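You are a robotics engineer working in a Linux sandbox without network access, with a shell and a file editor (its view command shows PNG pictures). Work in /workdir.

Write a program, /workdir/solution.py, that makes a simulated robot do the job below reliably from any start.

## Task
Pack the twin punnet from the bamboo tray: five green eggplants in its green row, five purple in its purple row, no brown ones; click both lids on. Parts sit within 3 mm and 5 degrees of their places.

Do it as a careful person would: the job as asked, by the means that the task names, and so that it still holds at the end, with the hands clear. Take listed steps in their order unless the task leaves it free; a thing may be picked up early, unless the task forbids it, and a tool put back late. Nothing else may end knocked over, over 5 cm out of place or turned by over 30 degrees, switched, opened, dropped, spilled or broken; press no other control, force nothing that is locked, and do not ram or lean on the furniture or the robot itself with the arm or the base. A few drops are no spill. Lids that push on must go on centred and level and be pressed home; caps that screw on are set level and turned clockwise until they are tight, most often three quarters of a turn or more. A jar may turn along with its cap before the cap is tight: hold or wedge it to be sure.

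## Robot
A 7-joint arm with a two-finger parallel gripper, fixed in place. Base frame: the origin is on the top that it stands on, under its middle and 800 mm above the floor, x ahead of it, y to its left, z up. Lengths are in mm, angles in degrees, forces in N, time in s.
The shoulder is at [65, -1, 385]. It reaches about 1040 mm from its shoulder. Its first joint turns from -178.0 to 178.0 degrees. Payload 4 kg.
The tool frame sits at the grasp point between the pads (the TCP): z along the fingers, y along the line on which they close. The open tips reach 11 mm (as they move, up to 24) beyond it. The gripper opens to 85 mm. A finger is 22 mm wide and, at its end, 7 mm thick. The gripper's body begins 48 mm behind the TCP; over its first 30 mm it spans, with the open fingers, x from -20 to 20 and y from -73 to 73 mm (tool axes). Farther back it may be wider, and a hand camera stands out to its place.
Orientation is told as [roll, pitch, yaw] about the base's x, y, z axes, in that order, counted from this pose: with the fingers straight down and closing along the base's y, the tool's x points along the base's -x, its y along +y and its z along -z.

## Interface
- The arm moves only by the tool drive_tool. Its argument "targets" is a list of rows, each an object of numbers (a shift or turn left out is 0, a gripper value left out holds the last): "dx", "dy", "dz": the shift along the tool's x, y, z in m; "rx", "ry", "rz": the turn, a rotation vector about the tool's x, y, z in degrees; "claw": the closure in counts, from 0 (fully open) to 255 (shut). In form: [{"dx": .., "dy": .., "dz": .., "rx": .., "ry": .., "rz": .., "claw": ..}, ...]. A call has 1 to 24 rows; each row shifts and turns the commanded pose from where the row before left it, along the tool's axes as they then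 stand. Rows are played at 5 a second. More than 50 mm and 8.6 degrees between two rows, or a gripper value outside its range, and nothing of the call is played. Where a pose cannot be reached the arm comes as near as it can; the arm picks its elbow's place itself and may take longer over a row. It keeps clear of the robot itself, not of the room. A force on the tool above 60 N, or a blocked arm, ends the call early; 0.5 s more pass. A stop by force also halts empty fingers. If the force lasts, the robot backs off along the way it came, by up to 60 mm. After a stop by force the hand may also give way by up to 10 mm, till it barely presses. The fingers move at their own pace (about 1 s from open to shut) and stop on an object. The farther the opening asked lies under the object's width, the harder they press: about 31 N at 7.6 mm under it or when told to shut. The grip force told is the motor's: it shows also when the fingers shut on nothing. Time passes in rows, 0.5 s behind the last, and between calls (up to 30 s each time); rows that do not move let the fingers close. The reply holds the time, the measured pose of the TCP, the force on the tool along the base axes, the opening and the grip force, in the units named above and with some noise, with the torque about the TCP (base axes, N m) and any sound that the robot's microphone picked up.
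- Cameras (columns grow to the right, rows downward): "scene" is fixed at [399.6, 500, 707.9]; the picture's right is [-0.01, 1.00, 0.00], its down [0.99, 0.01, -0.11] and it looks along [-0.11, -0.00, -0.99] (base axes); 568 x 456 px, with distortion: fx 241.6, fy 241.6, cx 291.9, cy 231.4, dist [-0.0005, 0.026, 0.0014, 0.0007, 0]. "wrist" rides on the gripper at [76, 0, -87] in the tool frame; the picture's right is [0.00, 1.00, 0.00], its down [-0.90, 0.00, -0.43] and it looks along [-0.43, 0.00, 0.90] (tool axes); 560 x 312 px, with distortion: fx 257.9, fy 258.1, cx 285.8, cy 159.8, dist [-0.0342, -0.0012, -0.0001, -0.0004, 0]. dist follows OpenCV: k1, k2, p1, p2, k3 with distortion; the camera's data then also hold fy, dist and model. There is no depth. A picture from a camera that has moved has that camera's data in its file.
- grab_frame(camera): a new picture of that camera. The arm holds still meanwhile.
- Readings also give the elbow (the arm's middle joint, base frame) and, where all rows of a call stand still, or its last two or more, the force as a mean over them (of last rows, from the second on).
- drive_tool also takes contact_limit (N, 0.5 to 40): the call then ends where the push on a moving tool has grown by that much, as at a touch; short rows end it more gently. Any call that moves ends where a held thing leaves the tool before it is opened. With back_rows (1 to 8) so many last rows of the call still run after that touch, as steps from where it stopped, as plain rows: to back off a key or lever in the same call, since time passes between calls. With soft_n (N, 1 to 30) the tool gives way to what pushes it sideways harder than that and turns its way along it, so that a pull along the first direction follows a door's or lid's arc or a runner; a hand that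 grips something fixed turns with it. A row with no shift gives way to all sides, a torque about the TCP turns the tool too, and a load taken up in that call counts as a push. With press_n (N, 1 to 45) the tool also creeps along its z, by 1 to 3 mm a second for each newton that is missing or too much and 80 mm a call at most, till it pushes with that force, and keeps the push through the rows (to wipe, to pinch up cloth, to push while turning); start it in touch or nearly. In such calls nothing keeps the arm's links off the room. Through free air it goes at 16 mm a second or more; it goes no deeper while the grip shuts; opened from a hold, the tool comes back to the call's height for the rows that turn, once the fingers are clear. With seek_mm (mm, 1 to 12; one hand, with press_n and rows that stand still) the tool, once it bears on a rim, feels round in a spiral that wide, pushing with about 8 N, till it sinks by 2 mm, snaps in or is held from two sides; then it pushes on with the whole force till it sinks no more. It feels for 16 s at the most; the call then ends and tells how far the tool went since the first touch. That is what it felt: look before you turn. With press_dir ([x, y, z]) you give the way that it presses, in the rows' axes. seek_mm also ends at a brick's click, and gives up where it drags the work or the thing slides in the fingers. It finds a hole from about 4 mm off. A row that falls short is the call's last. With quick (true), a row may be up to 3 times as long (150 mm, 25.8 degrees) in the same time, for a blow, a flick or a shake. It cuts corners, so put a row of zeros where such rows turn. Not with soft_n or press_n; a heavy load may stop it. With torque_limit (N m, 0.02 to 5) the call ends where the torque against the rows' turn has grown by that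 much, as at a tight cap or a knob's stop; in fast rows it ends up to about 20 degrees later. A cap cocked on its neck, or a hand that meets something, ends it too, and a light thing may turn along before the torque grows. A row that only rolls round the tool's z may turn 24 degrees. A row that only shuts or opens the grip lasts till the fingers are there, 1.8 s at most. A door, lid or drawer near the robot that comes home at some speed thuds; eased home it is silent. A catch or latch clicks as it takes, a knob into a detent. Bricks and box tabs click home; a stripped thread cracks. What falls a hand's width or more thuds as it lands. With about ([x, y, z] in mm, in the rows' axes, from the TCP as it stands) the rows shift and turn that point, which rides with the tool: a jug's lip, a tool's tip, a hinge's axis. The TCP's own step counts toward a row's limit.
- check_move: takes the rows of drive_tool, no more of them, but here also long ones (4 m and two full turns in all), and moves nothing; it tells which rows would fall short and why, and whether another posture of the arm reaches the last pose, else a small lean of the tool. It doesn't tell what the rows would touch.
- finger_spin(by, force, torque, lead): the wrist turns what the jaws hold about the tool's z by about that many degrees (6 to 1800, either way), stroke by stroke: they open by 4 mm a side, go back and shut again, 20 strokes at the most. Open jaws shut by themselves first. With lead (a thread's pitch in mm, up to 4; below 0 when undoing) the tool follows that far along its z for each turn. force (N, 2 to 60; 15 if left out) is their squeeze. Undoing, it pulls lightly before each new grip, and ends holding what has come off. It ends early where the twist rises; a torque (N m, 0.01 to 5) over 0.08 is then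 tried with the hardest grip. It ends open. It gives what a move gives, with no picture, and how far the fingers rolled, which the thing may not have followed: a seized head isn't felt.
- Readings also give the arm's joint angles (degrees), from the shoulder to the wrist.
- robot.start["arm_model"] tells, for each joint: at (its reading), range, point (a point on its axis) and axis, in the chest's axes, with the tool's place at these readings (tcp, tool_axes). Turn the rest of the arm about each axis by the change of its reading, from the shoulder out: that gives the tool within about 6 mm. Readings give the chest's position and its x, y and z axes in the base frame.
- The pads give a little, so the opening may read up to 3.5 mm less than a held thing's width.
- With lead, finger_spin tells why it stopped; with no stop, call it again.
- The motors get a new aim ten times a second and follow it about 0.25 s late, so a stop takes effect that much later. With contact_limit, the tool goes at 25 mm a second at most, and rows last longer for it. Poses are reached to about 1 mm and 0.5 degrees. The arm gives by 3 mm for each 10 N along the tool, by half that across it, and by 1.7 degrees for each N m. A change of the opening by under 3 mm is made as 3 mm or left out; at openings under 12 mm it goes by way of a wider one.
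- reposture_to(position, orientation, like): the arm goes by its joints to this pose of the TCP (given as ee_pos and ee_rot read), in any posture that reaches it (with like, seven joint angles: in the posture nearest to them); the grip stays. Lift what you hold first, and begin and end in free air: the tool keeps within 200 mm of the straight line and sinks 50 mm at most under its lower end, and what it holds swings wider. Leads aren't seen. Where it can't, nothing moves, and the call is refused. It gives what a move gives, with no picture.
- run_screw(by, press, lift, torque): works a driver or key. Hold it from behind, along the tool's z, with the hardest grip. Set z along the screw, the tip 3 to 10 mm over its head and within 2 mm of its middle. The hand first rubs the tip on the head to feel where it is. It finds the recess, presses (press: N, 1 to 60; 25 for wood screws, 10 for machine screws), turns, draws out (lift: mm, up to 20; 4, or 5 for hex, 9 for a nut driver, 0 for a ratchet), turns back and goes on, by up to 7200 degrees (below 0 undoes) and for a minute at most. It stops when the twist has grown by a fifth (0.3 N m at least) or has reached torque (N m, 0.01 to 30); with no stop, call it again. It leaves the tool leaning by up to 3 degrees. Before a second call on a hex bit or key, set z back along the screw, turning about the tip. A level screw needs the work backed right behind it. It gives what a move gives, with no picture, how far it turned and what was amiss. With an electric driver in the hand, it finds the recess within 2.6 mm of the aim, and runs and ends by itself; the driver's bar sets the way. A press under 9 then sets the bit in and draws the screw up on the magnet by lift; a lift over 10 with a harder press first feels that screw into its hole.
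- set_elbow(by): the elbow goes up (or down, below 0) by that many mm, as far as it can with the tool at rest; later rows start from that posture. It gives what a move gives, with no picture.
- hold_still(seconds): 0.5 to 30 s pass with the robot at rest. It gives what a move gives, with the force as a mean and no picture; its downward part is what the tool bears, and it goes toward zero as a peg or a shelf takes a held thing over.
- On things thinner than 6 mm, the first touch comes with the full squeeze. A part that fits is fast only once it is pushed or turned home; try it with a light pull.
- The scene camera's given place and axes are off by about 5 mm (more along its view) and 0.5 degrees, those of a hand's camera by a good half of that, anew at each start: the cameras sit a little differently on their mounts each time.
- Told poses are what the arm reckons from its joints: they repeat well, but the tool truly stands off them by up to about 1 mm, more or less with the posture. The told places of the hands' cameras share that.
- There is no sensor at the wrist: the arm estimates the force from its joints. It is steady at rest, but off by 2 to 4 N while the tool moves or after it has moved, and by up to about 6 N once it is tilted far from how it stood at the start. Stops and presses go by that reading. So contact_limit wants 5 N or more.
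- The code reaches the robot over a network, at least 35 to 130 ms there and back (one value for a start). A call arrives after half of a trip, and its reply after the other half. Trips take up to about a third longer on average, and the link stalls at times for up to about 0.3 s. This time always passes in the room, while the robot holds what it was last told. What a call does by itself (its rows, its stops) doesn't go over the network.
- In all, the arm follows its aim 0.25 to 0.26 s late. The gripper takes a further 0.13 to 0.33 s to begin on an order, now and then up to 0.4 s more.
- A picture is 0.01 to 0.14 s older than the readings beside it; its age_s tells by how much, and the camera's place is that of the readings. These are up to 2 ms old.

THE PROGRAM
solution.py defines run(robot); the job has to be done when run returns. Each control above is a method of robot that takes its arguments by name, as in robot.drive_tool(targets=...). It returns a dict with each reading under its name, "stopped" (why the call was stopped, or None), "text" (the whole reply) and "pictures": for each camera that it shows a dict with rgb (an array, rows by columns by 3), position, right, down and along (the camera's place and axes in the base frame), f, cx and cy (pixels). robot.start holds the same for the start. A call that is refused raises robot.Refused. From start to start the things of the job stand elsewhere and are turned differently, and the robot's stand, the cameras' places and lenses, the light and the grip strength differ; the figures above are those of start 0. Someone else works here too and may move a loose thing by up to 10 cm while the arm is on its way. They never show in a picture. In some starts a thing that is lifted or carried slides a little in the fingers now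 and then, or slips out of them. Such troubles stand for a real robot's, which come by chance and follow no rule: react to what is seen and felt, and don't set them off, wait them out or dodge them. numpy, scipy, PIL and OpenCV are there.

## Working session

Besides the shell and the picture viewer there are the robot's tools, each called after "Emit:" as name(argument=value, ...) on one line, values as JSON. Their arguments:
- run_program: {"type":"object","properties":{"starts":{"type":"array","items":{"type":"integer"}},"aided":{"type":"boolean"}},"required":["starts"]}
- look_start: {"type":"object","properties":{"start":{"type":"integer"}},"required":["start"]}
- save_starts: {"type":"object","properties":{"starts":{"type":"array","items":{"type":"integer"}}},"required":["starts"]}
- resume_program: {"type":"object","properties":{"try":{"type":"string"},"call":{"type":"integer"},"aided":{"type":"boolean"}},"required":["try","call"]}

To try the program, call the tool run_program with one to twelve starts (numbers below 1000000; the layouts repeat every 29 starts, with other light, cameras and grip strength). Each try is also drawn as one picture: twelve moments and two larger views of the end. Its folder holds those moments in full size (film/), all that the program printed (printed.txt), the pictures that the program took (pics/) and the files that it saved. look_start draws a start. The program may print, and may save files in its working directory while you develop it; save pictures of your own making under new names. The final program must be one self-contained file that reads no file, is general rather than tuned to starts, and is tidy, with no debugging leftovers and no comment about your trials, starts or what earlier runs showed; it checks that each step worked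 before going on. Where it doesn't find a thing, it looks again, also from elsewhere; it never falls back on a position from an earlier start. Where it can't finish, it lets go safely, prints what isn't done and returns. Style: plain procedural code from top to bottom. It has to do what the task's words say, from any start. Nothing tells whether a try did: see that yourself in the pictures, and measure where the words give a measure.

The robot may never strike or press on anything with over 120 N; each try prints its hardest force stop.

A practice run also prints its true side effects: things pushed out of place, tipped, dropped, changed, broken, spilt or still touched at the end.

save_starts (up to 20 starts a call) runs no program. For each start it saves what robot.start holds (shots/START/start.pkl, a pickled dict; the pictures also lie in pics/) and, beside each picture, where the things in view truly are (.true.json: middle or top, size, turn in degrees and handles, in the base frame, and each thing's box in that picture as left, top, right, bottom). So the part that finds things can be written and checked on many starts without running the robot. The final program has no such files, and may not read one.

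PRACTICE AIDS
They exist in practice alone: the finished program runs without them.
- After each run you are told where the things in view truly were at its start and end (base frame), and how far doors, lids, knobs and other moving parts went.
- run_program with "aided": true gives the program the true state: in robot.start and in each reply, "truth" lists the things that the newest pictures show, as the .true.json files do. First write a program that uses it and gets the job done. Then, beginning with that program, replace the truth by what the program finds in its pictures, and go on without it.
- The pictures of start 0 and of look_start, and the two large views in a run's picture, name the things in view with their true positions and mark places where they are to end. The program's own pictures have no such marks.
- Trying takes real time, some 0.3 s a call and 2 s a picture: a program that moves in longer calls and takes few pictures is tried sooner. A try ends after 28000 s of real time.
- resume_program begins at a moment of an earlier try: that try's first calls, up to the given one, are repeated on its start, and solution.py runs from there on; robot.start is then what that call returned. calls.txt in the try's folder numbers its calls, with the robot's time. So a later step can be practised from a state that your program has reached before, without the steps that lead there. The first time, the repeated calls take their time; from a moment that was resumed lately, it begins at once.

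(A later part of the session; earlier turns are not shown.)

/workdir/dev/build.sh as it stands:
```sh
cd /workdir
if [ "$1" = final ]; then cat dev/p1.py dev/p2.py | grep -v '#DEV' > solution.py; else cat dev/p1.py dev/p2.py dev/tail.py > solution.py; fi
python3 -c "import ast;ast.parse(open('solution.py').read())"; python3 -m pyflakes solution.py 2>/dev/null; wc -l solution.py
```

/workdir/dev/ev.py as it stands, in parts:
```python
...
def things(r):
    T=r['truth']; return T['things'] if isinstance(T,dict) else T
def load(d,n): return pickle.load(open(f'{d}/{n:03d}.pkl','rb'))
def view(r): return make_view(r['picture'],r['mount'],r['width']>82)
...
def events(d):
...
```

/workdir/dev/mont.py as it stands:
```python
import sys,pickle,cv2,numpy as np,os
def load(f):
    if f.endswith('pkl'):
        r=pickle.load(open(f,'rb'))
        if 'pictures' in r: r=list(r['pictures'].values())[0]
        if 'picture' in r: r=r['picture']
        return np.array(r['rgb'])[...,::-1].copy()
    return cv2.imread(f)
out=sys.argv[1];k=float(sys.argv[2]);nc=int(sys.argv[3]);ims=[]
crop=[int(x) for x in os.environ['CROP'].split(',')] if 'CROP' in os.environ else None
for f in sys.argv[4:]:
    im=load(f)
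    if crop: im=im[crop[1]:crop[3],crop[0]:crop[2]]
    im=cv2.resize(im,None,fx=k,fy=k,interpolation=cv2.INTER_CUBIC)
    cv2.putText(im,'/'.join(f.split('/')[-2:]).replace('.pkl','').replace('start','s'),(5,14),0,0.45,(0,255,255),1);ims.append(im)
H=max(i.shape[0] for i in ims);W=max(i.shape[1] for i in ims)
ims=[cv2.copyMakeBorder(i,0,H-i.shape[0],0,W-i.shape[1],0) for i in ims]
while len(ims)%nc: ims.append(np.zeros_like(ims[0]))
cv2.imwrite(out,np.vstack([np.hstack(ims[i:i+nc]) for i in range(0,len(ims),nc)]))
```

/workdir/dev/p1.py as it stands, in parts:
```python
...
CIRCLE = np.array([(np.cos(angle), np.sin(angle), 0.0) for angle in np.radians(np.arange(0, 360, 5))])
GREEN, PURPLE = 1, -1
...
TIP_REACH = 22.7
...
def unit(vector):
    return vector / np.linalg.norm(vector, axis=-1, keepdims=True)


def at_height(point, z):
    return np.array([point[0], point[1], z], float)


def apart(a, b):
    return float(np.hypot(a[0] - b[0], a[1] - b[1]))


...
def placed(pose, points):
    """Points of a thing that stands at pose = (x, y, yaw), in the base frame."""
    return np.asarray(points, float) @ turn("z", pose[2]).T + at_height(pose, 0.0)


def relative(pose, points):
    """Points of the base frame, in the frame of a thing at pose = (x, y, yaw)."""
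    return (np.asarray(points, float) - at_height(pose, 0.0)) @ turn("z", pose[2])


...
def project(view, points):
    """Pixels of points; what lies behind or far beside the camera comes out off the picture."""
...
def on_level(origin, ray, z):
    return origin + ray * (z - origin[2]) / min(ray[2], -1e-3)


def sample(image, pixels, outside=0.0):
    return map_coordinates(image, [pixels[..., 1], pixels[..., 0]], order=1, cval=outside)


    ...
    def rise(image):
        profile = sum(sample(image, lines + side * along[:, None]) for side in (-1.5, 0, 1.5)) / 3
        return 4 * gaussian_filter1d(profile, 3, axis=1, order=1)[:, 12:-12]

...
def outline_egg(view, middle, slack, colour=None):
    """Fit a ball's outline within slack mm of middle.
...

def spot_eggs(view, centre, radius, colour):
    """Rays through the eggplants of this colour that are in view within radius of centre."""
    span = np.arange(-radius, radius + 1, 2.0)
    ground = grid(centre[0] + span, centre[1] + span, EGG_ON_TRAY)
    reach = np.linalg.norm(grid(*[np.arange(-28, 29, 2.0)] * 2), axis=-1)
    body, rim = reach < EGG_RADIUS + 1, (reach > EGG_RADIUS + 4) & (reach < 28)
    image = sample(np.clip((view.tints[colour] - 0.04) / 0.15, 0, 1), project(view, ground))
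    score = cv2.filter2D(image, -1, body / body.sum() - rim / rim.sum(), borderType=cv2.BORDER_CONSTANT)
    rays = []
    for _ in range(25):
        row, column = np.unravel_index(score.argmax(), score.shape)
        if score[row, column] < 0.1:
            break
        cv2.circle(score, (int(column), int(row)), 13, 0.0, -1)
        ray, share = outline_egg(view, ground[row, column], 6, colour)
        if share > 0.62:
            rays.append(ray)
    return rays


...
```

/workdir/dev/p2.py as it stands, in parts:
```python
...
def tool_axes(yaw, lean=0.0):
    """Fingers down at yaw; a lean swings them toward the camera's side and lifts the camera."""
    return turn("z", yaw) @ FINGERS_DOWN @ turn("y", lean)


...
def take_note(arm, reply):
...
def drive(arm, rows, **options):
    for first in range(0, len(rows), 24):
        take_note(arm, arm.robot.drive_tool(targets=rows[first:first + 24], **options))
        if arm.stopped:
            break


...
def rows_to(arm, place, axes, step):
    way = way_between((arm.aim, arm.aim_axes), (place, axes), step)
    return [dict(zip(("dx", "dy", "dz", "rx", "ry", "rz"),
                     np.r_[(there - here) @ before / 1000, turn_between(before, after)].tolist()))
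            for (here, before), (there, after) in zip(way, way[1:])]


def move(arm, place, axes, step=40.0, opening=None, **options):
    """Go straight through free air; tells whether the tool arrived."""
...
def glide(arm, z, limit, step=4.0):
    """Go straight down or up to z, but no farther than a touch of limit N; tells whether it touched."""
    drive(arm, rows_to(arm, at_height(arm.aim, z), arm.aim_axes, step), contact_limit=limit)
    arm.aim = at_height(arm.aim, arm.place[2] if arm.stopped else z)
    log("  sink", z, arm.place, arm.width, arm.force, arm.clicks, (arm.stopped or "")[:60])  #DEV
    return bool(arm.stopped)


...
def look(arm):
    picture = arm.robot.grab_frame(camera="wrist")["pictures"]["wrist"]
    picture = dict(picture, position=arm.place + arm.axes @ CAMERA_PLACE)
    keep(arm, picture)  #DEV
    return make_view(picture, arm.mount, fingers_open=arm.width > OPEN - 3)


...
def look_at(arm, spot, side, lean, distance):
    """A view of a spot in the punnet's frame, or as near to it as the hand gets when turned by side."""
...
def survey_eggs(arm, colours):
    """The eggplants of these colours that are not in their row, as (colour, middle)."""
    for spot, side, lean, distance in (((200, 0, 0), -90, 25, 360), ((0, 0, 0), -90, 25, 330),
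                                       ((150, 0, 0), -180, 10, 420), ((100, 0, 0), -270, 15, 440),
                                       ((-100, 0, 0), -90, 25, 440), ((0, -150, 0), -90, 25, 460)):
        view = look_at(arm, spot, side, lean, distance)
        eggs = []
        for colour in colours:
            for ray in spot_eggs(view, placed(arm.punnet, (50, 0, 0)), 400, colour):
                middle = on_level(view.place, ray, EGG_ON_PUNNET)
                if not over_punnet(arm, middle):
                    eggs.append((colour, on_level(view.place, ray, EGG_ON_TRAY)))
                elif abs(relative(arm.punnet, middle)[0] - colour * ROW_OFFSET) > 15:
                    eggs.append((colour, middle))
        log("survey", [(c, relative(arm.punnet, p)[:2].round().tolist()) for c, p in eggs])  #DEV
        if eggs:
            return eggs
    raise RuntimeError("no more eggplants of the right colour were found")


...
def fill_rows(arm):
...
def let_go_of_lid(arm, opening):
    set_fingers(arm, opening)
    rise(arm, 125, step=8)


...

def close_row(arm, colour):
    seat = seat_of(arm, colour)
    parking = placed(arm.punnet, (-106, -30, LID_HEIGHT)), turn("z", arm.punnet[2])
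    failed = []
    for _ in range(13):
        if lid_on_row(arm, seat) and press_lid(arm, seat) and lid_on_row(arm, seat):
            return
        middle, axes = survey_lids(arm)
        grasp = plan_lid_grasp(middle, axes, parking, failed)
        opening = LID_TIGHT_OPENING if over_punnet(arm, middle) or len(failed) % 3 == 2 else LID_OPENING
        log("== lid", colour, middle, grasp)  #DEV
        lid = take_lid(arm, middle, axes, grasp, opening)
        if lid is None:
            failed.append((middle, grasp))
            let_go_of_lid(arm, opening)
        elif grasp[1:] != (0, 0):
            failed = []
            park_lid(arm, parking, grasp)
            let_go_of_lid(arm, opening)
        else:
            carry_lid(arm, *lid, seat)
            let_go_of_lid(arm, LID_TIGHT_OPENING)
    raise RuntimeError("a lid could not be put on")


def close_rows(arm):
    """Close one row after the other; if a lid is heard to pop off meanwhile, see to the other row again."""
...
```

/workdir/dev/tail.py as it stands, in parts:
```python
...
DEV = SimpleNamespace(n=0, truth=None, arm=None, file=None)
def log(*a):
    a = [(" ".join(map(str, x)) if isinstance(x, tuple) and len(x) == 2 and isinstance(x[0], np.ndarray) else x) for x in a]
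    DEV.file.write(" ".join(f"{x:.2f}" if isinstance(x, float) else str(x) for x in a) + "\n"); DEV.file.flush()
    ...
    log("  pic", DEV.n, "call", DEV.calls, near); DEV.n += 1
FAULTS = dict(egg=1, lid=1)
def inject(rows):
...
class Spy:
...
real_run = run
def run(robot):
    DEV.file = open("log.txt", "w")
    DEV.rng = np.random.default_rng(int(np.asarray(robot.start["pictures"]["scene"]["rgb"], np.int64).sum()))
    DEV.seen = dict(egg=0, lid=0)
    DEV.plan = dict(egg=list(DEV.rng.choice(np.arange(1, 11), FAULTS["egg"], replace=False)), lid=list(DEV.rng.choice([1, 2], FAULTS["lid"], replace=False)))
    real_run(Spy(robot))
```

```bash
cd /workdir; echo "--- 126";  grep -v "^  move\|^aim\|^meet\|^  pic" runs/021_start126/log.txt | grep -A48 "injected lid" | cut -c1-150; echo "--- 130";  grep -v "^  move\|^  sink" runs/021_start130/log.txt | grep -A22 "injected egg" | cut -c1-150;  tail -22 runs/021_start130/log.txt | grep -v "^  move"| cut -c1-150
```

```text
--- 126
!! injected lid 7 9
!! lid lost
lid on row [ 9.5 -0.8  2.7] [0.  0.  2.1]
stickers [[-15.0, 3.0, 49.0]]
== lid -1 [363.4 389.8  59. ] (-90, 0, 0)
lid rough [-0.1 -2.4  4. ] [-0.5  8.5  0.7]
lid seen [-0.5 -1.8  5.2] [0.7 9.2 0.6]
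  sink 74.10 [365.  390.1  82.4] 55.50 [ 0.4 -3.4  2.4] 1 stopped in row 9: the force on the tool changed by as much a
lid on row [ 9.4 -1.1  2.1] [0. 0. 2.]
stickers [[-15.0, 3.0, 49.0]]
== lid -1 [363.3 389.7  59. ] (-270, 0, 0)
lid rough [-0.5 -1.6  4.1] [0.  8.4 0.8]
lid seen [-0.3 -1.9  4.7] [-0.5  8.8  0.8]
  sink 73.57 [366.  391.   82.3] 55.50 [ 0.4 -2.3  2. ] 1 stopped in row 9: the force on the tool changed by as much a
lid on row [ 9.8 -0.9  2.4] [0. 0. 2.]
stickers [[-15.0, 3.0, 49.0]]
== lid -1 [363.7 390.1  59. ] (-90, 0, 0)
lid rough [-0.4 -2.   4.2] [-0.3  8.5  0.5]
lid seen [-0.4 -1.9  4.3] [-0.2  8.5  0.5]
  sink 73.18 [365.9 390.2  82.5] 55.50 [ 1.1 -2.3  2.8] 1 stopped in row 9: the force on the tool changed by as much a
lid on row [ 9.8 -1.   2.5] [0.  0.  1.8]
stickers [[-15.0, 3.0, 49.0]]
== lid -1 [363.5 390.5  59. ] (-270, 0, 0)
lid rough [-0.3 -2.1  4.3] [0.  8.4 0.7]
lid seen [-0.3 -2.1  4.4] [-0.1  8.4  0.7]
  sink 73.29 [365.3 390.5  82.3] 55.50 [ 1.8 -1.2  3.1] 1 stopped in row 9: the force on the tool changed by as much a
lid on row [ 9.7 -0.8  2.3] [0. 0. 2.]
stickers [[-15.0, 3.0, 49.0]]
== lid -1 [362.9 390.3  59. ] (-90, 0, 0)
lid rough [ 0.3 -2.5  3.8] [-0.4  8.3  0.6]
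lid seen [ 0.2 -2.4  4.1] [-0.1  8.3  0.6]
  sink 73.01 [366.5 391.2  81.7] 55.50 [-0.5 -4.2  3. ] 1 stopped in row 9: the force on the tool changed by as much a
lid on row [ 9.  -0.6  2.6] [0.  0.  1.8]
stickers [[-15.0, 3.0, 49.0]]
== lid -1 [363.2 389.9  59. ] (-270, 0, 0)
lid rough [-0.3 -1.8  4.3] [-0.1  8.5  0.8]
lid seen [-0.3 -2.   4.7] [-0.5  8.6  0.8]
  sink 73.56 [365.8 391.   81.7] 55.50 [-0.2 -2.3  2.4] 1 stopped in row 9: the force on the tool changed by as much a
lid on row [ 9.7 -0.4  2.7] [0.  0.  2.1]
stickers [[-14.0, 3.0, 48.0]]
== lid -1 [363.5 390.5  59. ] (-90, 0, 0)
lid rough [-0.3 -2.3  3.5] [-0.3  8.4  1. ]
lid seen [-0.4 -2.2  3.8] [-0.1  8.3  0.9]
  sink 72.66 [365.1 390.3  82.1] 55.50 [ 1.9 -3.8  2.9] 1 stopped in row 9: the force on the tool changed by as much a
lid on row [ 9.8 -1.2  1.6] [-1.8 -0.   2. ]
stickers [[-15.0, 3.0, 49.0]]
== lid -1 [363.3 390.2  59. ] (-270, 0, 0)
lid rough [-0.4 -1.8  4.2] [0.  8.5 0.7]
lid seen [-0.4 -1.9  4.2] [-0.   8.5  0.6]
--- 130
!! injected egg 3 10
!! egg lost
  pic 32 call 113 [('ant', [535.0, 23.0, 31.0], -70.0, 3)]
egg 0.43 [2.6 3.6] 99.08 0.66
gripped [536.4  70.5  30. ] [532.9  69.3  54.5] 27.70 0.00
  pic 33 call 117 []
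!! egg lost
  pic 34 call 123 [('ant', [535.0, 23.0, 31.0], -70.0, 3)]
egg 0.39 [2.9 3.7] 64.70 0.61
gripped [536.7  70.7  30. ] [536.2  70.5  50.8] 27.70 0.00
  pic 35 call 127 []
!! egg lost
!! egg failed
  pic 36 call 133 []
egg 0.81 [1.2 0. ] 4.33 0.94
  pic 37 call 135 [('ant', [535.0, -19.0, 31.0], -10.0, 3)]
egg 0.90 [ 1.7 -0.2] 2.80 0.90
  pic 38 call 137 [('ant', [535.0, 23.0, 31.0], -70.0, 3)]
egg 0.47 [2.8 2.3] 67.25 0.63
gripped [536.5  69.2  30. ] [536.5  68.9  51. ] 27.70 0.00
  pic 39 call 141 []
!! egg lost
  pic 40 call 147 []
  pic 72 call 282 [('ant', [535.0, 67.0, 31.0], -54.0, 3)]
egg 0.93 [ 0.7 -0.4] 3.84 0.88
  pic 73 call 284 
survey []
  pic 74 call 286 
survey []
  pic 75 call 288 
survey []
  pic 76 call 290 
survey []
  pic 77 call 293 
survey []
  pic 78 call 295 
survey []
  pic 79 call 296 
```

```bash
cd /workdir; python3 dev/mont.py dev/a.png 1 3 runs/021_start120/103.pkl runs/021_start120/105.pkl runs/021_start120/106.pkl runs/021_start127/108.pkl runs/021_start130/073.pkl runs/021_start130/075.pkl; grep -v "^  sink" runs/021_start120/log.txt | grep -B8 "injected lid" | cut -c1-150
```

```text
  move [325.9 237.2  96. ] [-1.  -0.9  0.3] [-0.1  0.2  0.1] 68.00 [-0.6 -1.   0.8] None
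  pic 101 call 361 [('lid', [325.0, 237.0, 21.0], -135.0, 0)]
lid rough [-0.3 -0.   0.3] [ 0.1  0.1 -0.1]
lid seen [-0.2 -0.1  0. ] [ 0.   0.  -0.1]
  move [325.7 237.1  76. ] [ 0.1 -0.2 -0.1] [ 0.1 -0.2 -0. ] 68.00 [-1.1  0.2  3.5] None
lid gripped [326.1 237.   51. ] [48.9, 48.9, 48.9] 2.90
  pic 102 call 368 [('lid', [326.0, 238.0, 21.0], -135.0, 0)]
  move [325.7 237.  122. ] [ 0.3  0.1 -0.7] [ 0.1 -0.2 -0. ] 48.90 [-0.4 -0.9 -0.7] None
!! injected lid 0 4
```

View /workdir/dev/a.png

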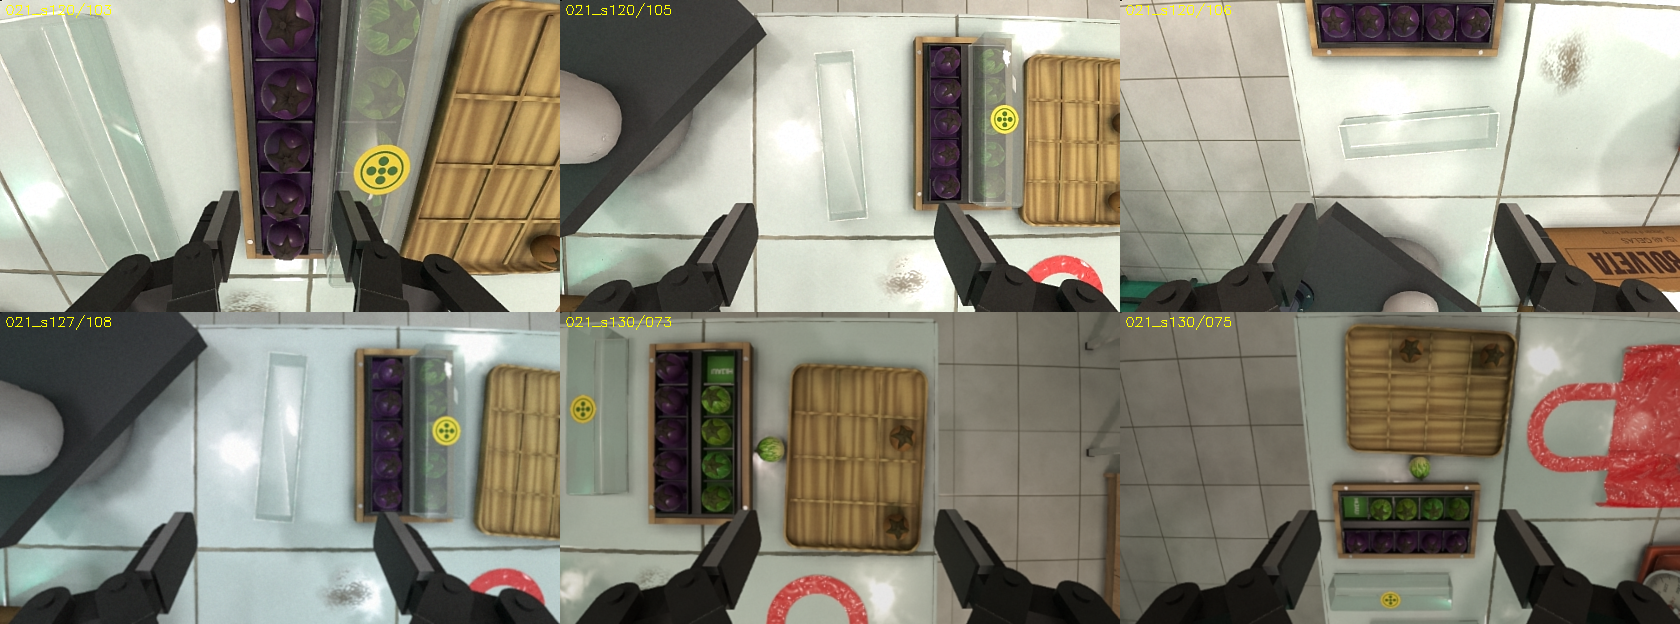

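```bash
cd /workdir; cat > dev/t20.py <<'E'
import sys;sys.path.insert(0,'/workdir/dev')
from ev import *
for n in range(73,79):
    r=load('runs/021_start130',n);v=view(r)
    p=np.array([600,45,17.])
    ray=unit(p-v.place);m=on_level(v.place,ray,23)
    px=project(v,p)
    t=sample(v.tints[GREEN],project(v,p+12*CIRCLE));t0=sample(v.tints[GREEN],project(v,p+22*CIRCLE))
    print(n,px,'share %.2f'%outline_egg(v,m,6,GREEN)[1],'any %.2f'%outline_egg(v,m,6)[1],np.round(np.percentile(t,(10,50,90))*100),np.round(np.percentile(t0,(10,50,90))*100),len(spot_eggs(v,placed(r['punnet'],(50,0,0)),400,GREEN)))
E
python3 dev/t20.py
python3 - <<'E'
import glob,re,numpy as np
for d in sorted(glob.glob('/workdir/runs/0*_start*')):
    try:L=open(d+'/log.txt').read()
    except: continue
    if 'injected' in L: continue
    for m in re.finditer(r'lid held (\d+) \[(.*?)\] \[(.*?)\] (\S+) (\S+)',L):
        a=np.array(m[2].split(),float);b=np.array(m[3].split(),float)
        if abs(a[2]-int(m[1]))>2 or np.abs(b).max()>2.5: print(d.split('/')[-1],m[0])
    if 'lid lost' in L: print(d.split('/')[-1],'LOST')
E
```

```text
73 [208.5 136.9] share 0.56 any 0.90 [-1. 15. 27.] [-9. -4. -3.] 0
74 [365. 139.] share 0.46 any 0.75 [ 6. 18. 27.] [-12.   0.   1.] 0
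75 [299.6 156.6] share 0.53 any 0.67 [-2. 15. 24.] [-10.  -4.  -0.] 0
76 [288.2 109.3] share 0.44 any 0.79 [ 6. 16. 25.] [-9.  0.  4.] 0
77 [404.5 134. ] share 0.49 any 0.76 [ 7. 20. 26.] [-6.  0.  2.] 0
78 [342.5  46.3] share 0.54 any 0.74 [10. 16. 24.] [-11.   0.   2.] 0
013_start104 lid held 50 [ 0.1 -0.8 45.3] [-0.2  0.2  0. ] 48.40 2.80
013_start105 lid held 50 [ 0.7 -0.9 45.7] [ 0.1  0.1 -0.5] 48.30 3.90
014_start109 LOST
014_start111 LOST
014_start112 lid held 50 [-0.9 -1.7 47.7] [-0.7  0.1 -0.1] 48.50 2.80
015_start112 lid held 22 [ 0.6  8.9 16.7] [10.4  0.4 -0.1] 45.90 0.10
015_start112 LOST
```

```bash
cd /workdir; python3 - <<'E'
p=open('dev/p2.py').read()
def rep(a,b):
    global p
    assert p.count(a)==1,a
    p=p.replace(a,b)
rep('''    for spot, side, lean, distance in (((200, 0, 0), -90, 25, 360), ((0, 0, 0), -90, 25, 330),
                                       ((150, 0, 0), -180, 10, 420), ((100, 0, 0), -270, 15, 440),
                                       ((-100, 0, 0), -90, 25, 440), ((0, -150, 0), -90, 25, 460)):
        view = look_at(arm, spot, side, lean, distance)
        eggs = []
        for colour in colours:
            for ray in spot_eggs(view, placed(arm.punnet, (50, 0, 0)), 400, colour):
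''','''    for attempt, outlook in enumerate((((200, 0, 0), -90, 25, 360), ((0, 0, 0), -90, 25, 330),
                                       ((150, 0, 0), -180, 10, 420), ((100, 0, 0), -270, 15, 440),
                                       ((-100, 0, 0), -90, 25, 440), ((0, -150, 0), -90, 25, 460))):
        view = look_at(arm, *outlook)
        eggs = []
        for colour in colours:
            for ray in spot_eggs(view, placed(arm.punnet, (50, 0, 0)), 400, colour, 0.62 if attempt < 2 else 0.42):
''')
rep('''def close_row(arm, colour):
''','''def nudge_lid(arm, middle, seat):
    """Drag a lid that lies askew on its row toward its seat, with the fingertips on its top."""
    move(arm, at_height(middle, 105), tool_axes(arm.punnet[2] - 90), opening=20)
    if glide(arm, seat[2] + TIP_REACH, 7, step=2):
        drive(arm, [{}] + rows_to(arm, at_height(seat, arm.aim[2]), arm.aim_axes, 1.0) + [{}], press_n=6)
        log("nudged", arm.place, arm.force, arm.stopped)  #DEV
        arm.aim, arm.aim_axes = arm.place, arm.axes
    rise(arm, 125, step=8)


def close_row(arm, colour):
''')
rep('''            failed.append((middle, grasp))
            let_go_of_lid(arm, opening)
''','''            failed.append((middle, grasp))
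            let_go_of_lid(arm, opening)
            if apart(middle, seat) < 20:
                nudge_lid(arm, middle, seat)
''')
open('dev/p2.py','w').write(p)
p=open('dev/p1.py').read()
rep('''def spot_eggs(view, centre, radius, colour):
    """Rays through the eggplants of this colour that are in view within radius of centre."""''','''def spot_eggs(view, centre, radius, colour, least_share):
    """Rays through the eggplants of this colour within radius of centre, if enough of their outline shows."""''')
rep("if share > 0.62:","if share > least_share:")
open('dev/p1.py','w').write(p)
p=open('dev/tail.py').read()
rep("    real_run(Spy(robot))\n","""    if RESUME:
        arm = SimpleNamespace(robot=Spy(robot), mount=np.array(RESUME[1]), punnet=np.array(RESUME[0]), clicks=0, pops=0, empty=RESUME[2], open_rows=set(RESUME[3]))
        take_note(arm, robot.start); arm.aim, arm.aim_axes = arm.place, arm.axes
        try: fill_rows(arm); close_rows(arm)
        except RuntimeError as e: print(e)
        rise(arm, 200); look(arm)
        return
    real_run(Spy(robot))
""")
rep("FAULTS = dict(egg=1, lid=1)","FAULTS = dict(egg=0, lid=0)\nRESUME = None")
open('dev/tail.py','w').write(p)
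E
grep -v "^  move" runs/021_start126/log.txt | grep -A5 "injected lid"; python3 - <<'E'
import sys;sys.path.insert(0,'/workdir/dev')
from ev import *
for s in (126,130):
    r=load(f'runs/021_start{s}',50);print(r['punnet'].round(3).tolist(),r['mount'].round(3).tolist())
E
grep -n "grab" runs/021_start126/calls.txt | sed -n '100,112p' | cut -c1-100
```

```text
!! injected lid 7 9
  pic 134 call 541 [('ant', [357.0, 383.0, 31.0], 154.0, 3), ('lid', [361.0, 386.0, 43.0], -135.0, 8)]
!! lid lost
  pic 135 call 545 [('ant', [357.0, 383.0, 31.0], 154.0, 3), ('lid', [361.0, 386.0, 43.0], -135.0, 8)]
lid on row [ 9.5 -0.8  2.7] [0.  0.  2.1]
  pic 136 call 547 
[378.171, 403.137, 45.06] [0.827, 1.013, 0.721, 0.156, 0.341, 0.17]
[502.771, 66.937, -0.03] [-0.345, 1.203, -4.038, -0.128, 0.064, 0.087]
405:405 487.4 s grab_frame
407:407 488.9 s grab_frame
409:409 490.9 s grab_frame
411:411 492.4 s grab_frame
413:413 493.8 s grab_frame
417:417 499.1 s grab_frame
420:420 501.6 s grab_frame
428:428 510.8 s grab_frame
432:432 515.9 s grab_frame
435:435 518.5 s grab_frame
443:443 527.6 s grab_frame
447:447 532.7 s grab_frame
450:450 535.3 s grab_frame
```

```bash
cd /workdir; sed -i 's/^RESUME = .*/RESUME = ([378.171, 403.137, 45.06], [0.827, 1.013, 0.721, 0.156, 0.341, 0.17], {1: [], -1: []}, [-1])/' dev/tail.py; sh dev/build.sh
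```

```text
1138 solution.py
```

Emit:
resume_program(try="runs/021_start126", call=545, aided=true)

```text
start 126: the program crashed; ended at 647 s after 0 calls; force stops 0; side effects: none; picture: runs/022_start126/film.png
truly, at the start (base frame, mm): trimmed eggplant middle [506.0, 623.0, 24.0], turned 15.0 degrees; trimmed eggplant middle [469.0, 583.0, 24.0], turned 154.0 degrees; trimmed eggplant middle [432.0, 539.0, 24.0], turned -20.0 degrees; trimmed eggplant middle [514.0, 544.0, 24.0], turned 49.0 degrees; trimmed eggplant middle [475.0, 501.0, 24.0], turned 41.0 degrees; trimmed eggplant middle [599.0, 546.0, 24.0], turned -100.0 degrees; trimmed eggplant middle [559.0, 504.0, 24.0], turned -47.0 degrees; trimmed eggplant middle [519.0, 457.0, 24.0], turned 127.0 degrees; trimmed eggplant middle [600.0, 465.0, 24.0], turned -160.0 degrees; trimmed eggplant middle [562.0, 423.0, 24.0], turned -134.0 degrees; punnet lid middle [297.0, 295.0, 21.0], turned -137.0 degrees; punnet lid middle [202.0, 228.0, 21.0], turned -128.0 degrees; scale bowl middle [658.0, -64.0, 212.0], turned -135.0 degrees; dial scale cradle middle [658.0, -64.0, 185.0], slid to -0.0 (shut -2.0, open 16.0); scale needle middle [608.0, -14.0, 94.0], turned to -0.0 degrees (shut -60.0, open 410.0); zero screw middle [600.0, -121.0, 110.0], turned to 0.0 degrees (shut -150.0, open 150.0)
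truly, at the end (base frame, mm): trimmed eggplant middle [341.0, 486.0, 31.0], turned 96.0 degrees; trimmed eggplant middle [357.0, 383.0, 31.0], turned 154.0 degrees; trimmed eggplant middle [461.0, 365.0, 31.0], turned -20.0 degrees; trimmed eggplant middle [327.0, 412.0, 31.0], turned 49.0 degrees; trimmed eggplant middle [432.0, 396.0, 31.0], turned 41.0 degrees; trimmed eggplant middle [297.0, 442.0, 31.0], turned -11.0 degrees; trimmed eggplant middle [399.0, 425.0, 27.0], turned -177.0 degrees; trimmed eggplant middle [417.0, 322.0, 31.0], turned 126.0 degrees; trimmed eggplant middle [370.0, 455.0, 31.0], turned -160.0 degrees; trimmed eggplant middle [387.0, 352.0, 31.0], turned -134.0 degrees; punnet lid middle [401.0, 426.0, 39.0], turned -135.0 degrees; punnet lid middle [361.0, 386.0, 43.0], turned -135.0 degrees; twin punnet middle [379.0, 404.0, 18.0], turned -135.0 degrees; bamboo tray middle [536.0, 522.0, 8.0], turned -132.0 degrees; spoiled eggplant middle [554.0, 587.0, 24.0], turned 148.0 degrees; spoiled eggplant middle [639.0, 507.0, 24.0], turned 177.0 degrees
truly, parts that move: dial scale cradle slides from -2 (shut) to 16 (open) mm: -0 at the start, -0 to -0 on the way, -0 at the end; scale needle turns from -60 (shut) to 410 (open) degrees: -0 at the start, -0 to -0 on the way, -0 at the end; zero screw turns from -150 (shut) to 150 (open) degrees: 0 at the start, 0 to 0 on the way, 0 at the end
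Traceback (most recent call last):
  File "solution.py", line 1128, in run
    DEV.rng = np.random.default_rng(int(np.asarray(robot.start["pictures"]["scene"]["rgb"], np.int64).sum()))
                                                   ~~~~~~~~~~~~~~~~~~~~~~~^^^^^^^^^
KeyError: 'scene'
```

```bash
cd /workdir; sed -i 's/    DEV.rng = np.random.default_rng(int(/    DEV.rng = np.random.default_rng(0 if RESUME else int(/' dev/tail.py; sh dev/build.sh
```

```text
1138 solution.py
```

Emit:
resume_program(try="runs/021_start126", call=544, aided=true)

```text
start 126: the program ran to its end; ended at 1074 s after 254 calls; force stops 0; side effects: none; picture: runs/023_start126/film.png
truly, at the start (base frame, mm): trimmed eggplant middle [506.0, 623.0, 24.0], turned 15.0 degrees; trimmed eggplant middle [469.0, 583.0, 24.0], turned 154.0 degrees; trimmed eggplant middle [432.0, 539.0, 24.0], turned -20.0 degrees; trimmed eggplant middle [514.0, 544.0, 24.0], turned 49.0 degrees; trimmed eggplant middle [475.0, 501.0, 24.0], turned 41.0 degrees; trimmed eggplant middle [599.0, 546.0, 24.0], turned -100.0 degrees; trimmed eggplant middle [559.0, 504.0, 24.0], turned -47.0 degrees; trimmed eggplant middle [519.0, 457.0, 24.0], turned 127.0 degrees; trimmed eggplant middle [600.0, 465.0, 24.0], turned -160.0 degrees; trimmed eggplant middle [562.0, 423.0, 24.0], turned -134.0 degrees; punnet lid middle [297.0, 295.0, 21.0], turned -137.0 degrees; punnet lid middle [202.0, 228.0, 21.0], turned -128.0 degrees; scale bowl middle [658.0, -64.0, 212.0], turned -135.0 degrees; dial scale cradle middle [658.0, -64.0, 185.0], slid to -0.0 (shut -2.0, open 16.0); scale needle middle [608.0, -14.0, 94.0], turned to -0.0 degrees (shut -60.0, open 410.0); zero screw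 middle [600.0, -121.0, 110.0], turned to 0.0 degrees (shut -150.0, open 150.0)
truly, at the end (base frame, mm): trimmed eggplant middle [339.0, 485.0, 31.0], turned 96.0 degrees; trimmed eggplant middle [356.0, 382.0, 31.0], turned 154.0 degrees; trimmed eggplant middle [460.0, 364.0, 31.0], turned -20.0 degrees; trimmed eggplant middle [326.0, 411.0, 31.0], turned 49.0 degrees; trimmed eggplant middle [431.0, 395.0, 31.0], turned 41.0 degrees; trimmed eggplant middle [296.0, 441.0, 31.0], turned -11.0 degrees; trimmed eggplant middle [398.0, 424.0, 27.0], turned -177.0 degrees; trimmed eggplant middle [416.0, 321.0, 31.0], turned 126.0 degrees; trimmed eggplant middle [369.0, 455.0, 31.0], turned -160.0 degrees; trimmed eggplant middle [385.0, 351.0, 31.0], turned -134.0 degrees; punnet lid middle [400.0, 425.0, 39.0], turned -135.0 degrees; punnet lid middle [356.0, 381.0, 40.0], turned -135.0 degrees; twin punnet middle [378.0, 403.0, 18.0], turned -135.0 degrees; bamboo tray middle [536.0, 522.0, 8.0], turned -132.0 degrees; spoiled eggplant middle [554.0, 587.0, 24.0], turned 148.0 degrees; spoiled eggplant middle [639.0, 507.0, 24.0], turned 177.0 degrees
truly, parts that move: dial scale cradle slides from -2 (shut) to 16 (open) mm: -0 at the start, -0 to -0 on the way, -0 at the end; scale needle turns from -60 (shut) to 410 (open) degrees: -0 at the start, -0 to -0 on the way, -0 at the end; zero screw turns from -150 (shut) to 150 (open) degrees: 0 at the start, 0 to 0 on the way, 0 at the end
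a lid could not be put on
```

```bash
cd /workdir; grep -v "^  move" runs/023_start126/log.txt | cut -c1-150 | head -50
```

```text
  pic 0 call 2 [('ant', [357.0, 383.0, 31.0], 154.0, 3), ('lid', [361.0, 386.0, 43.0], -135.0, 8)]
lid on row [ 9.3 -1.   2.6] [0.  0.  2.2]
  pic 1 call 4 
stickers [[-15.0, 3.0, 48.0]]
== lid -1 [363.5 389.8  59. ] (-90, 0, 0)
  pic 2 call 7 [('ant', [357.0, 383.0, 31.0], 154.0, 3), ('lid', [361.0, 386.0, 43.0], -135.0, 8)]
lid rough [-0.3 -2.3  3.8] [-0.4  8.5  0.5]
  pic 3 call 9 [('ant', [387.0, 352.0, 31.0], -134.0, 3)]
lid seen [-0.7 -2.   4.7] [0.4 8.9 0.5]
  sink 73.55 [364.8 389.8  82.6] 55.50 [ 1.4 -3.1  1. ] 0 stopped in row 9: the force on the tool changed by as much a
  sink 81.70 [363.4 390.2  88.6] 20.40 [ 1.7 -2.6 -0.2] 0 stopped in row 12: the force on the tool changed by as much 
nudged [356.8 383.4  86.2] [1.6 0.4 5.1] None
  pic 4 call 20 [('ant', [357.0, 383.0, 31.0], 154.0, 3), ('lid', [361.0, 385.0, 43.0], -135.0, 8)]
lid on row [ 8.9 -1.2  2.7] [0.  0.  2.1]
  pic 5 call 22 
stickers [[-16.0, 3.0, 49.0]]
== lid -1 [363.2 389.6  59. ] (-270, 0, 0)
  pic 6 call 26 [('ant', [357.0, 383.0, 31.0], 154.0, 3), ('lid', [361.0, 385.0, 43.0], -135.0, 8)]
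lid rough [-0.3 -2.1  4.1] [0.4 8.6 0.8]
  pic 7 call 28 []
lid seen [-0.5 -1.8  3.5] [0.9 8.1 0.7]
  sink 72.45 [365.8 390.8  81.4] 55.50 [-0.4 -2.8  0.8] 0 stopped in row 9: the force on the tool changed by as much a
  sink 81.70 [363.8 389.7  88.7] 20.40 [ 0.8 -3.2  2.1] 0 stopped in row 12: the force on the tool changed by as much 
nudged [356.4 382.   86.8] [ 2.6 -1.4  4.4] None
  pic 8 call 41 [('ant', [357.0, 383.0, 31.0], 154.0, 3), ('lid', [361.0, 385.0, 43.0], -135.0, 8)]
lid on row [ 9.2 -1.2  2.4] [0.  0.  2.1]
  pic 9 call 43 
stickers [[-15.0, 2.0, 48.0]]
== lid -1 [363.4 389.4  59. ] (-90, 0, 0)
  pic 10 call 46 [('ant', [357.0, 383.0, 31.0], 154.0, 3), ('lid', [361.0, 385.0, 43.0], -135.0, 8)]
lid rough [-0.3 -2.5  3.9] [-0.5  8.5  0.6]
  pic 11 call 48 [('ant', [386.0, 351.0, 31.0], -134.0, 3)]
lid seen [-0.8 -1.8  5.5] [1.  9.2 0.6]
  sink 74.33 [364.7 389.8  82.8] 55.50 [ 2.7 -1.7  3.6] 0 stopped in row 9: the force on the tool changed by as much a
  sink 81.70 [364.1 389.8  88.7] 20.40 [ 1.7 -2.5  0.9] 0 stopped in row 12: the force on the tool changed by as much 
nudged [357.2 382.5  86.3] [ 3.5 -0.3  5. ] None
  pic 12 call 60 [('ant', [357.0, 383.0, 31.0], 154.0, 3), ('lid', [361.0, 385.0, 43.0], -135.0, 8)]
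lid on row [ 8.8 -1.4  2.9] [0.  0.  2.2]
  pic 13 call 62 
stickers [[-16.0, 3.0, 49.0]]
== lid -1 [363.  389.2  59. ] (-270, 0, 0)
  pic 14 call 66 [('ant', [357.0, 383.0, 31.0], 154.0, 3), ('lid', [361.0, 385.0, 43.0], -135.0, 8)]
lid rough [-0.4 -2.   4.3] [0.1 8.5 0.8]
  pic 15 call 68 []
lid seen [-0.3 -1.9  4.2] [0.2 8.3 0.7]
  sink 73.09 [364.8 389.4  82.7] 55.50 [ 1.8 -2.6  3.2] 0 stopped in row 9: the force on the tool changed by as much a
  sink 81.70 [363.3 389.8  88.8] 20.40 [ 0.4 -1.3  1.5] 0 stopped in row 12: the force on the tool changed by as much 
nudged [356.7 382.4  86.4] [1.5 0.4 5.4] None
  pic 16 call 81 [('ant', [357.0, 383.0, 31.0], 154.0, 3), ('lid', [361.0, 385.0, 43.0], -135.0, 8)]
lid on row [ 8.6 -1.5  2.7] [0.  0.  2.1]
```

```bash
cd /workdir; grep -v "^  move" runs/023_start126/log.txt | cut -c1-150 | tail -22
```

```text
stickers [[-16.0, 3.0, 48.0]]
== lid -1 [362.6 389.   59. ] (-270, 0, 0)
  pic 46 call 222 [('ant', [356.0, 382.0, 31.0], 154.0, 3), ('lid', [360.0, 384.0, 43.0], -135.0, 8)]
lid rough [-0.8 -2.2  4.3] [0.  8.5 0.8]
  pic 47 call 224 []
lid seen [-0.7 -2.3  4.6] [-0.2  8.8  0.8]
  sink 73.44 [364.  388.1  82.6] 55.50 [ 1.  -2.1  3.9] 0 stopped in row 9: the force on the tool changed by as much a
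  sink 81.70 [363.  389.3  88.8] 20.40 [ 0.1 -2.1  0.3] 0 stopped in row 11: the force on the tool changed by as much 
nudged [356.3 382.5  86.4] [ 0.6 -1.3  4.7] None
  pic 48 call 236 [('ant', [356.0, 382.0, 31.0], 154.0, 3), ('lid', [360.0, 385.0, 43.0], -135.0, 8)]
lid on row [ 8.1 -0.8  2.5] [0.  0.  1.6]
  pic 49 call 238 
stickers [[-16.0, 3.0, 48.0]]
== lid -1 [362.1 388.8  59. ] (-90, 0, 0)
  pic 50 call 241 [('ant', [356.0, 382.0, 31.0], 154.0, 3), ('lid', [360.0, 385.0, 43.0], -135.0, 8)]
lid rough [ 0.2 -2.1  3.7] [-0.6  8.4  0.5]
  pic 51 call 243 [('ant', [385.0, 351.0, 31.0], -134.0, 3)]
lid seen [-0.  -2.1  4.2] [-0.1  8.4  0.6]
  sink 73.05 [364.4 388.9  82.5] 55.50 [ 1.5 -2.   1.2] 0 stopped in row 9: the force on the tool changed by as much a
  sink 81.70 [362.4 388.7  84.4] 20.40 [ 1.4 -1.2  2. ] 0 stopped in row 12: the force on the tool changed by as much 
nudged [357.9 384.1  84.1] [3.6 1.6 5.9] None
  pic 52 call 254 
```

```bash
cd /workdir; python3 - <<'E'
p=open('dev/p2.py').read()
a='''        drive(arm, [{}] + rows_to(arm, at_height(seat, arm.aim[2]), arm.aim_axes, 1.0) + [{}], press_n=6)
'''
b='''        beyond = at_height(seat + 6 * unit(at_height(seat - middle, 0)), arm.aim[2])
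        drive(arm, [{}] + rows_to(arm, beyond, arm.aim_axes, 1.2) + [{}], press_n=6)
'''
assert a in p
open('dev/p2.py','w').write(p.replace(a,b))
E
sh dev/build.sh
```

```text
1139 solution.py
```

Emit:
resume_program(try="runs/021_start126", call=544, aided=true)

```text
start 126: the program ran to its end; ended at 687 s after 28 calls; force stops 0; side effects: none; picture: runs/024_start126/film.png
truly, at the start (base frame, mm): trimmed eggplant middle [506.0, 623.0, 24.0], turned 15.0 degrees; trimmed eggplant middle [469.0, 583.0, 24.0], turned 154.0 degrees; trimmed eggplant middle [432.0, 539.0, 24.0], turned -20.0 degrees; trimmed eggplant middle [514.0, 544.0, 24.0], turned 49.0 degrees; trimmed eggplant middle [475.0, 501.0, 24.0], turned 41.0 degrees; trimmed eggplant middle [599.0, 546.0, 24.0], turned -100.0 degrees; trimmed eggplant middle [559.0, 504.0, 24.0], turned -47.0 degrees; trimmed eggplant middle [519.0, 457.0, 24.0], turned 127.0 degrees; trimmed eggplant middle [600.0, 465.0, 24.0], turned -160.0 degrees; trimmed eggplant middle [562.0, 423.0, 24.0], turned -134.0 degrees; punnet lid middle [297.0, 295.0, 21.0], turned -137.0 degrees; punnet lid middle [202.0, 228.0, 21.0], turned -128.0 degrees; scale bowl middle [658.0, -64.0, 212.0], turned -135.0 degrees; dial scale cradle middle [658.0, -64.0, 185.0], slid to -0.0 (shut -2.0, open 16.0); scale needle middle [608.0, -14.0, 94.0], turned to -0.0 degrees (shut -60.0, open 410.0); zero screw middle [600.0, -121.0, 110.0], turned to 0.0 degrees (shut -150.0, open 150.0)
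truly, at the end (base frame, mm): trimmed eggplant middle [340.0, 486.0, 31.0], turned 96.0 degrees; trimmed eggplant middle [357.0, 382.0, 31.0], turned 154.0 degrees; trimmed eggplant middle [461.0, 364.0, 31.0], turned -20.0 degrees; trimmed eggplant middle [327.0, 411.0, 31.0], turned 49.0 degrees; trimmed eggplant middle [432.0, 395.0, 31.0], turned 41.0 degrees; trimmed eggplant middle [297.0, 441.0, 31.0], turned -11.0 degrees; trimmed eggplant middle [399.0, 424.0, 27.0], turned -177.0 degrees; trimmed eggplant middle [417.0, 321.0, 31.0], turned 126.0 degrees; trimmed eggplant middle [370.0, 455.0, 31.0], turned -160.0 degrees; trimmed eggplant middle [386.0, 351.0, 31.0], turned -134.0 degrees; punnet lid middle [401.0, 425.0, 39.0], turned -135.0 degrees; punnet lid middle [357.0, 381.0, 39.0], turned -135.0 degrees; twin punnet middle [379.0, 403.0, 18.0], turned -135.0 degrees; bamboo tray middle [536.0, 522.0, 8.0], turned -132.0 degrees; spoiled eggplant middle [554.0, 587.0, 24.0], turned 148.0 degrees; spoiled eggplant middle [639.0, 507.0, 24.0], turned 177.0 degrees
truly, parts that move: dial scale cradle slides from -2 (shut) to 16 (open) mm: -0 at the start, -0 to -0 on the way, -0 at the end; scale needle turns from -60 (shut) to 410 (open) degrees: -0 at the start, -0 to -0 on the way, -0 at the end; zero screw turns from -150 (shut) to 150 (open) degrees: 0 at the start, 0 to 0 on the way, 0 at the end
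```

```bash
cd /workdir; grep -v "^  move" runs/024_start126/log.txt | cut -c1-130 | sed -n '10,36p'
```

```text
  sink 73.52 [365.  390.4  82.2] 55.50 [ 0.1 -2.9  2.6] 0 stopped in row 9: the force on the tool changed by as much a
  sink 81.70 [363.3 390.1  88.4] 20.40 [ 1.8 -3.3  2.6] 0 stopped in row 12: the force on the tool changed by as much 
nudged [352.3 378.   84.3] [-1.2 -2.5  2.6] None
  pic 4 call 20 [('ant', [357.0, 382.0, 31.0], 154.0, 3), ('lid', [357.0, 381.0, 40.0], -135.0, 0)]
lid on row [ 0.1 -0.9  1.2] [ 0.   0.  -0.1]
  ## heard: snap
  sink 67.70 [356.4 381.9  83.2] 20.40 [ 2.2 -1.2  2. ] 1 stopped in row 11: the force on the tool changed by as much 
  pic 5 call 26 [('ant', [357.0, 382.0, 31.0], 154.0, 3), ('lid', [357.0, 381.0, 39.0], -135.0, 0)]
lid on row [ 0.  -0.5 -0.2] [ 0.   0.  -0.1]
  pic 6 call 28 
```

```bash
cd /workdir; cat dev/t8.py | head -30; for r in 013 014 015 020 021; do python3 dev/t8.py $r 2>&1 | cut -c1-220 | tail -14; done
```

```text
import sys;sys.path.insert(0,'/workdir/dev')
from ev import *
for d in sorted(glob.glob('/workdir/runs/01[3-9]_start*')):
    o='';g=None
    for tag,n,l in events(d):
        r=load(d,n);p,R=r['ee']
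        try:
          if tag=='grip': t=egg_near(r,p);g=(t['centre']-p)@R
          if tag=='held':
            t=egg_near(r,p);h=(t['centre']-p)@R
            if np.linalg.norm(h-g)>1.7: o+=f" {g.round()}{(h-g).round().astype(int)}t{t['tilt']}"
        except Exception: pass
    if o: print(d[-12:],o.replace('. ',' '))
014_start111  [-1 -0 20.][0 1 3]t1
014_start114  [-1 -0 20.][0 0 2]t2
015_start111  [-0  0 20.][ 0 -1  2]t8
016_start119  [ 1 -1 20.][ 0  2 14]t92
016_start122  [ 1  0 20.][0 0 3]t2
016_start124  [ 1 -1 20.][0 0 2]t4
Traceback (most recent call last):
  File "/workdir/dev/t8.py", line 5, in <module>
    for tag,n,l in events(d):
                   ~~~~~~^^^
  File "/workdir/dev/ev.py", line 10, in events
    L=open(d+'/log.txt').read().splitlines();n=None;tag=None;out=[]
      ~~~~^^^^^^^^^^^^^^
FileNotFoundError: [Errno 2] No such file or directory: '/workdir/runs/018_start112/log.txt'
014_start111  [-1 -0 20.][0 1 3]t1
014_start114  [-1 -0 20.][0 0 2]t2
015_start111  [-0  0 20.][ 0 -1  2]t8
016_start119  [ 1 -1 20.][ 0  2 14]t92
016_start122  [ 1  0 20.][0 0 3]t2
016_start124  [ 1 -1 20.][0 0 2]t4
Traceback (most recent call last):
  File "/workdir/dev/t8.py", line 5, in <module>
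    for tag,n,l in events(d):
                   ~~~~~~^^^
  File "/workdir/dev/ev.py", line 10, in events
    L=open(d+'/log.txt').read().splitlines();n=None;tag=None;out=[]
      ~~~~^^^^^^^^^^^^^^
FileNotFoundError: [Errno 2] No such file or directory: '/workdir/runs/018_start112/log.txt'
014_start111  [-1 -0 20.][0 1 3]t1
014_start114  [-1 -0 20.][0 0 2]t2
015_start111  [-0  0 20.][ 0 -1  2]t8
016_start119  [ 1 -1 20.][ 0  2 14]t92
016_start122  [ 1  0 20.][0 0 3]t2
016_start124  [ 1 -1 20.][0 0 2]t4
Traceback (most recent call last):
  File "/workdir/dev/t8.py", line 5, in <module>
    for tag,n,l in events(d):
                   ~~~~~~^^^
  File "/workdir/dev/ev.py", line 10, in events
    L=open(d+'/log.txt').read().splitlines();n=None;tag=None;out=[]
      ~~~~^^^^^^^^^^^^^^
FileNotFoundError: [Errno 2] No such file or directory: '/workdir/runs/018_start112/log.txt'
014_start111  [-1 -0 20.][0 1 3]t1
014_start114  [-1 -0 20.][0 0 2]t2
015_start111  [-0  0 20.][ 0 -1  2]t8
016_start119  [ 1 -1 20.][ 0  2 14]t92
016_start122  [ 1  0 20.][0 0 3]t2
016_start124  [ 1 -1 20.][0 0 2]t4
Traceback (most recent call last):
  File "/workdir/dev/t8.py", line 5, in <module>
    for tag,n,l in events(d):
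                   ~~~~~~^^^
  File "/workdir/dev/ev.py", line 10, in events
    L=open(d+'/log.txt').read().splitlines();n=None;tag=None;out=[]
      ~~~~^^^^^^^^^^^^^^
FileNotFoundError: [Errno 2] No such file or directory: '/workdir/runs/018_start112/log.txt'
014_start111  [-1 -0 20.][0 1 3]t1
014_start114  [-1 -0 20.][0 0 2]t2
015_start111  [-0  0 20.][ 0 -1  2]t8
016_start119  [ 1 -1 20.][ 0  2 14]t92
016_start122  [ 1  0 20.][0 0 3]t2
016_start124  [ 1 -1 20.][0 0 2]t4
Traceback (most recent call last):
  File "/workdir/dev/t8.py", line 5, in <module>
    for tag,n,l in events(d):
                   ~~~~~~^^^
  File "/workdir/dev/ev.py", line 10, in events
    L=open(d+'/log.txt').read().splitlines();n=None;tag=None;out=[]
      ~~~~^^^^^^^^^^^^^^
FileNotFoundError: [Errno 2] No such file or directory: '/workdir/runs/018_start112/log.txt'
```

```bash
cd /workdir; cat > dev/t21.py <<'E'
import sys;sys.path.insert(0,'/workdir/dev')
from ev import *
A={1:[],-1:[],0:[]}
for d in sorted(glob.glob('/workdir/runs/01[345]_start*')+glob.glob('/workdir/runs/02[01]_start*')):
    for tag,n,l in events(d)[::2]:
        if tag!='check': continue
        r=load(d,n)
        if not r['truth']: continue
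        v=view(r);p,R=r['ee'];q=p+60*R[:,0]
        for t in things(r):
            if 'egg' not in t['name']: continue
            c=np.array(t['centre'],float);px=project(v,c)
            if 'spoiled' in t['name']:
                if not(30<px[0]<530 and 30<px[1]<180): continue
                k=0
            elif apart(c,q)<8: k=int(np.sign(relative(r['punnet'],c)[0]))
            else: continue
            A[k].append([np.median(sample(v.tints[cc],project(v,c+13*CIRCLE))) for cc in (1,-1)]+[t['tilt']])
np.set_printoptions(precision=2)
for k in A:
    a=np.array(A[k]);print(k,len(a));print(np.percentile(a,(0,2,50,98,100),axis=0).T)
E
python3 dev/t21.py
```

```text
1 171
[[ -0.02   0.05   0.3    0.46   0.48]
 [ -1.07  -1.07  -0.95  -0.76  -0.7 ]
 [  3.     3.     3.   133.   139.  ]]
-1 132
[[ -0.44  -0.43  -0.38  -0.32  -0.32]
 [  0.24   0.26   0.34   0.42   0.43]
 [  3.     3.     3.    23.76 132.  ]]
0 0Traceback (most recent call last):
  File "/workdir/dev/t21.py", line 21, in <module>
    a=np.array(A[k]);print(k,len(a));print(np.percentile(a,(0,2,50,98,100),axis=0).T)
                                           ~~~~~~~~~~~~~^^^^^^^^^^^^^^^^^^^^^^^^^^
    return _quantile_unchecked(
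        a, q, axis, out, overwrite_input, method, keepdims, weights)
    return _ureduce(a,
                    func=_quantile_ureduce_func,
    ...<5 lines>...
                    overwrite_input=overwrite_input,
                    method=method)
    r = func(a, **kwargs)
    result = _quantile(arr,
                       quantiles=q,
    ...<2 lines>...
                       out=out,
                       weights=wgt)
    slices_having_nans = np.isnan(arr[-1, ...])
                                  ~~~^^^^^^^^^
IndexError: index -1 is out of bounds for axis 0 with size 0
```

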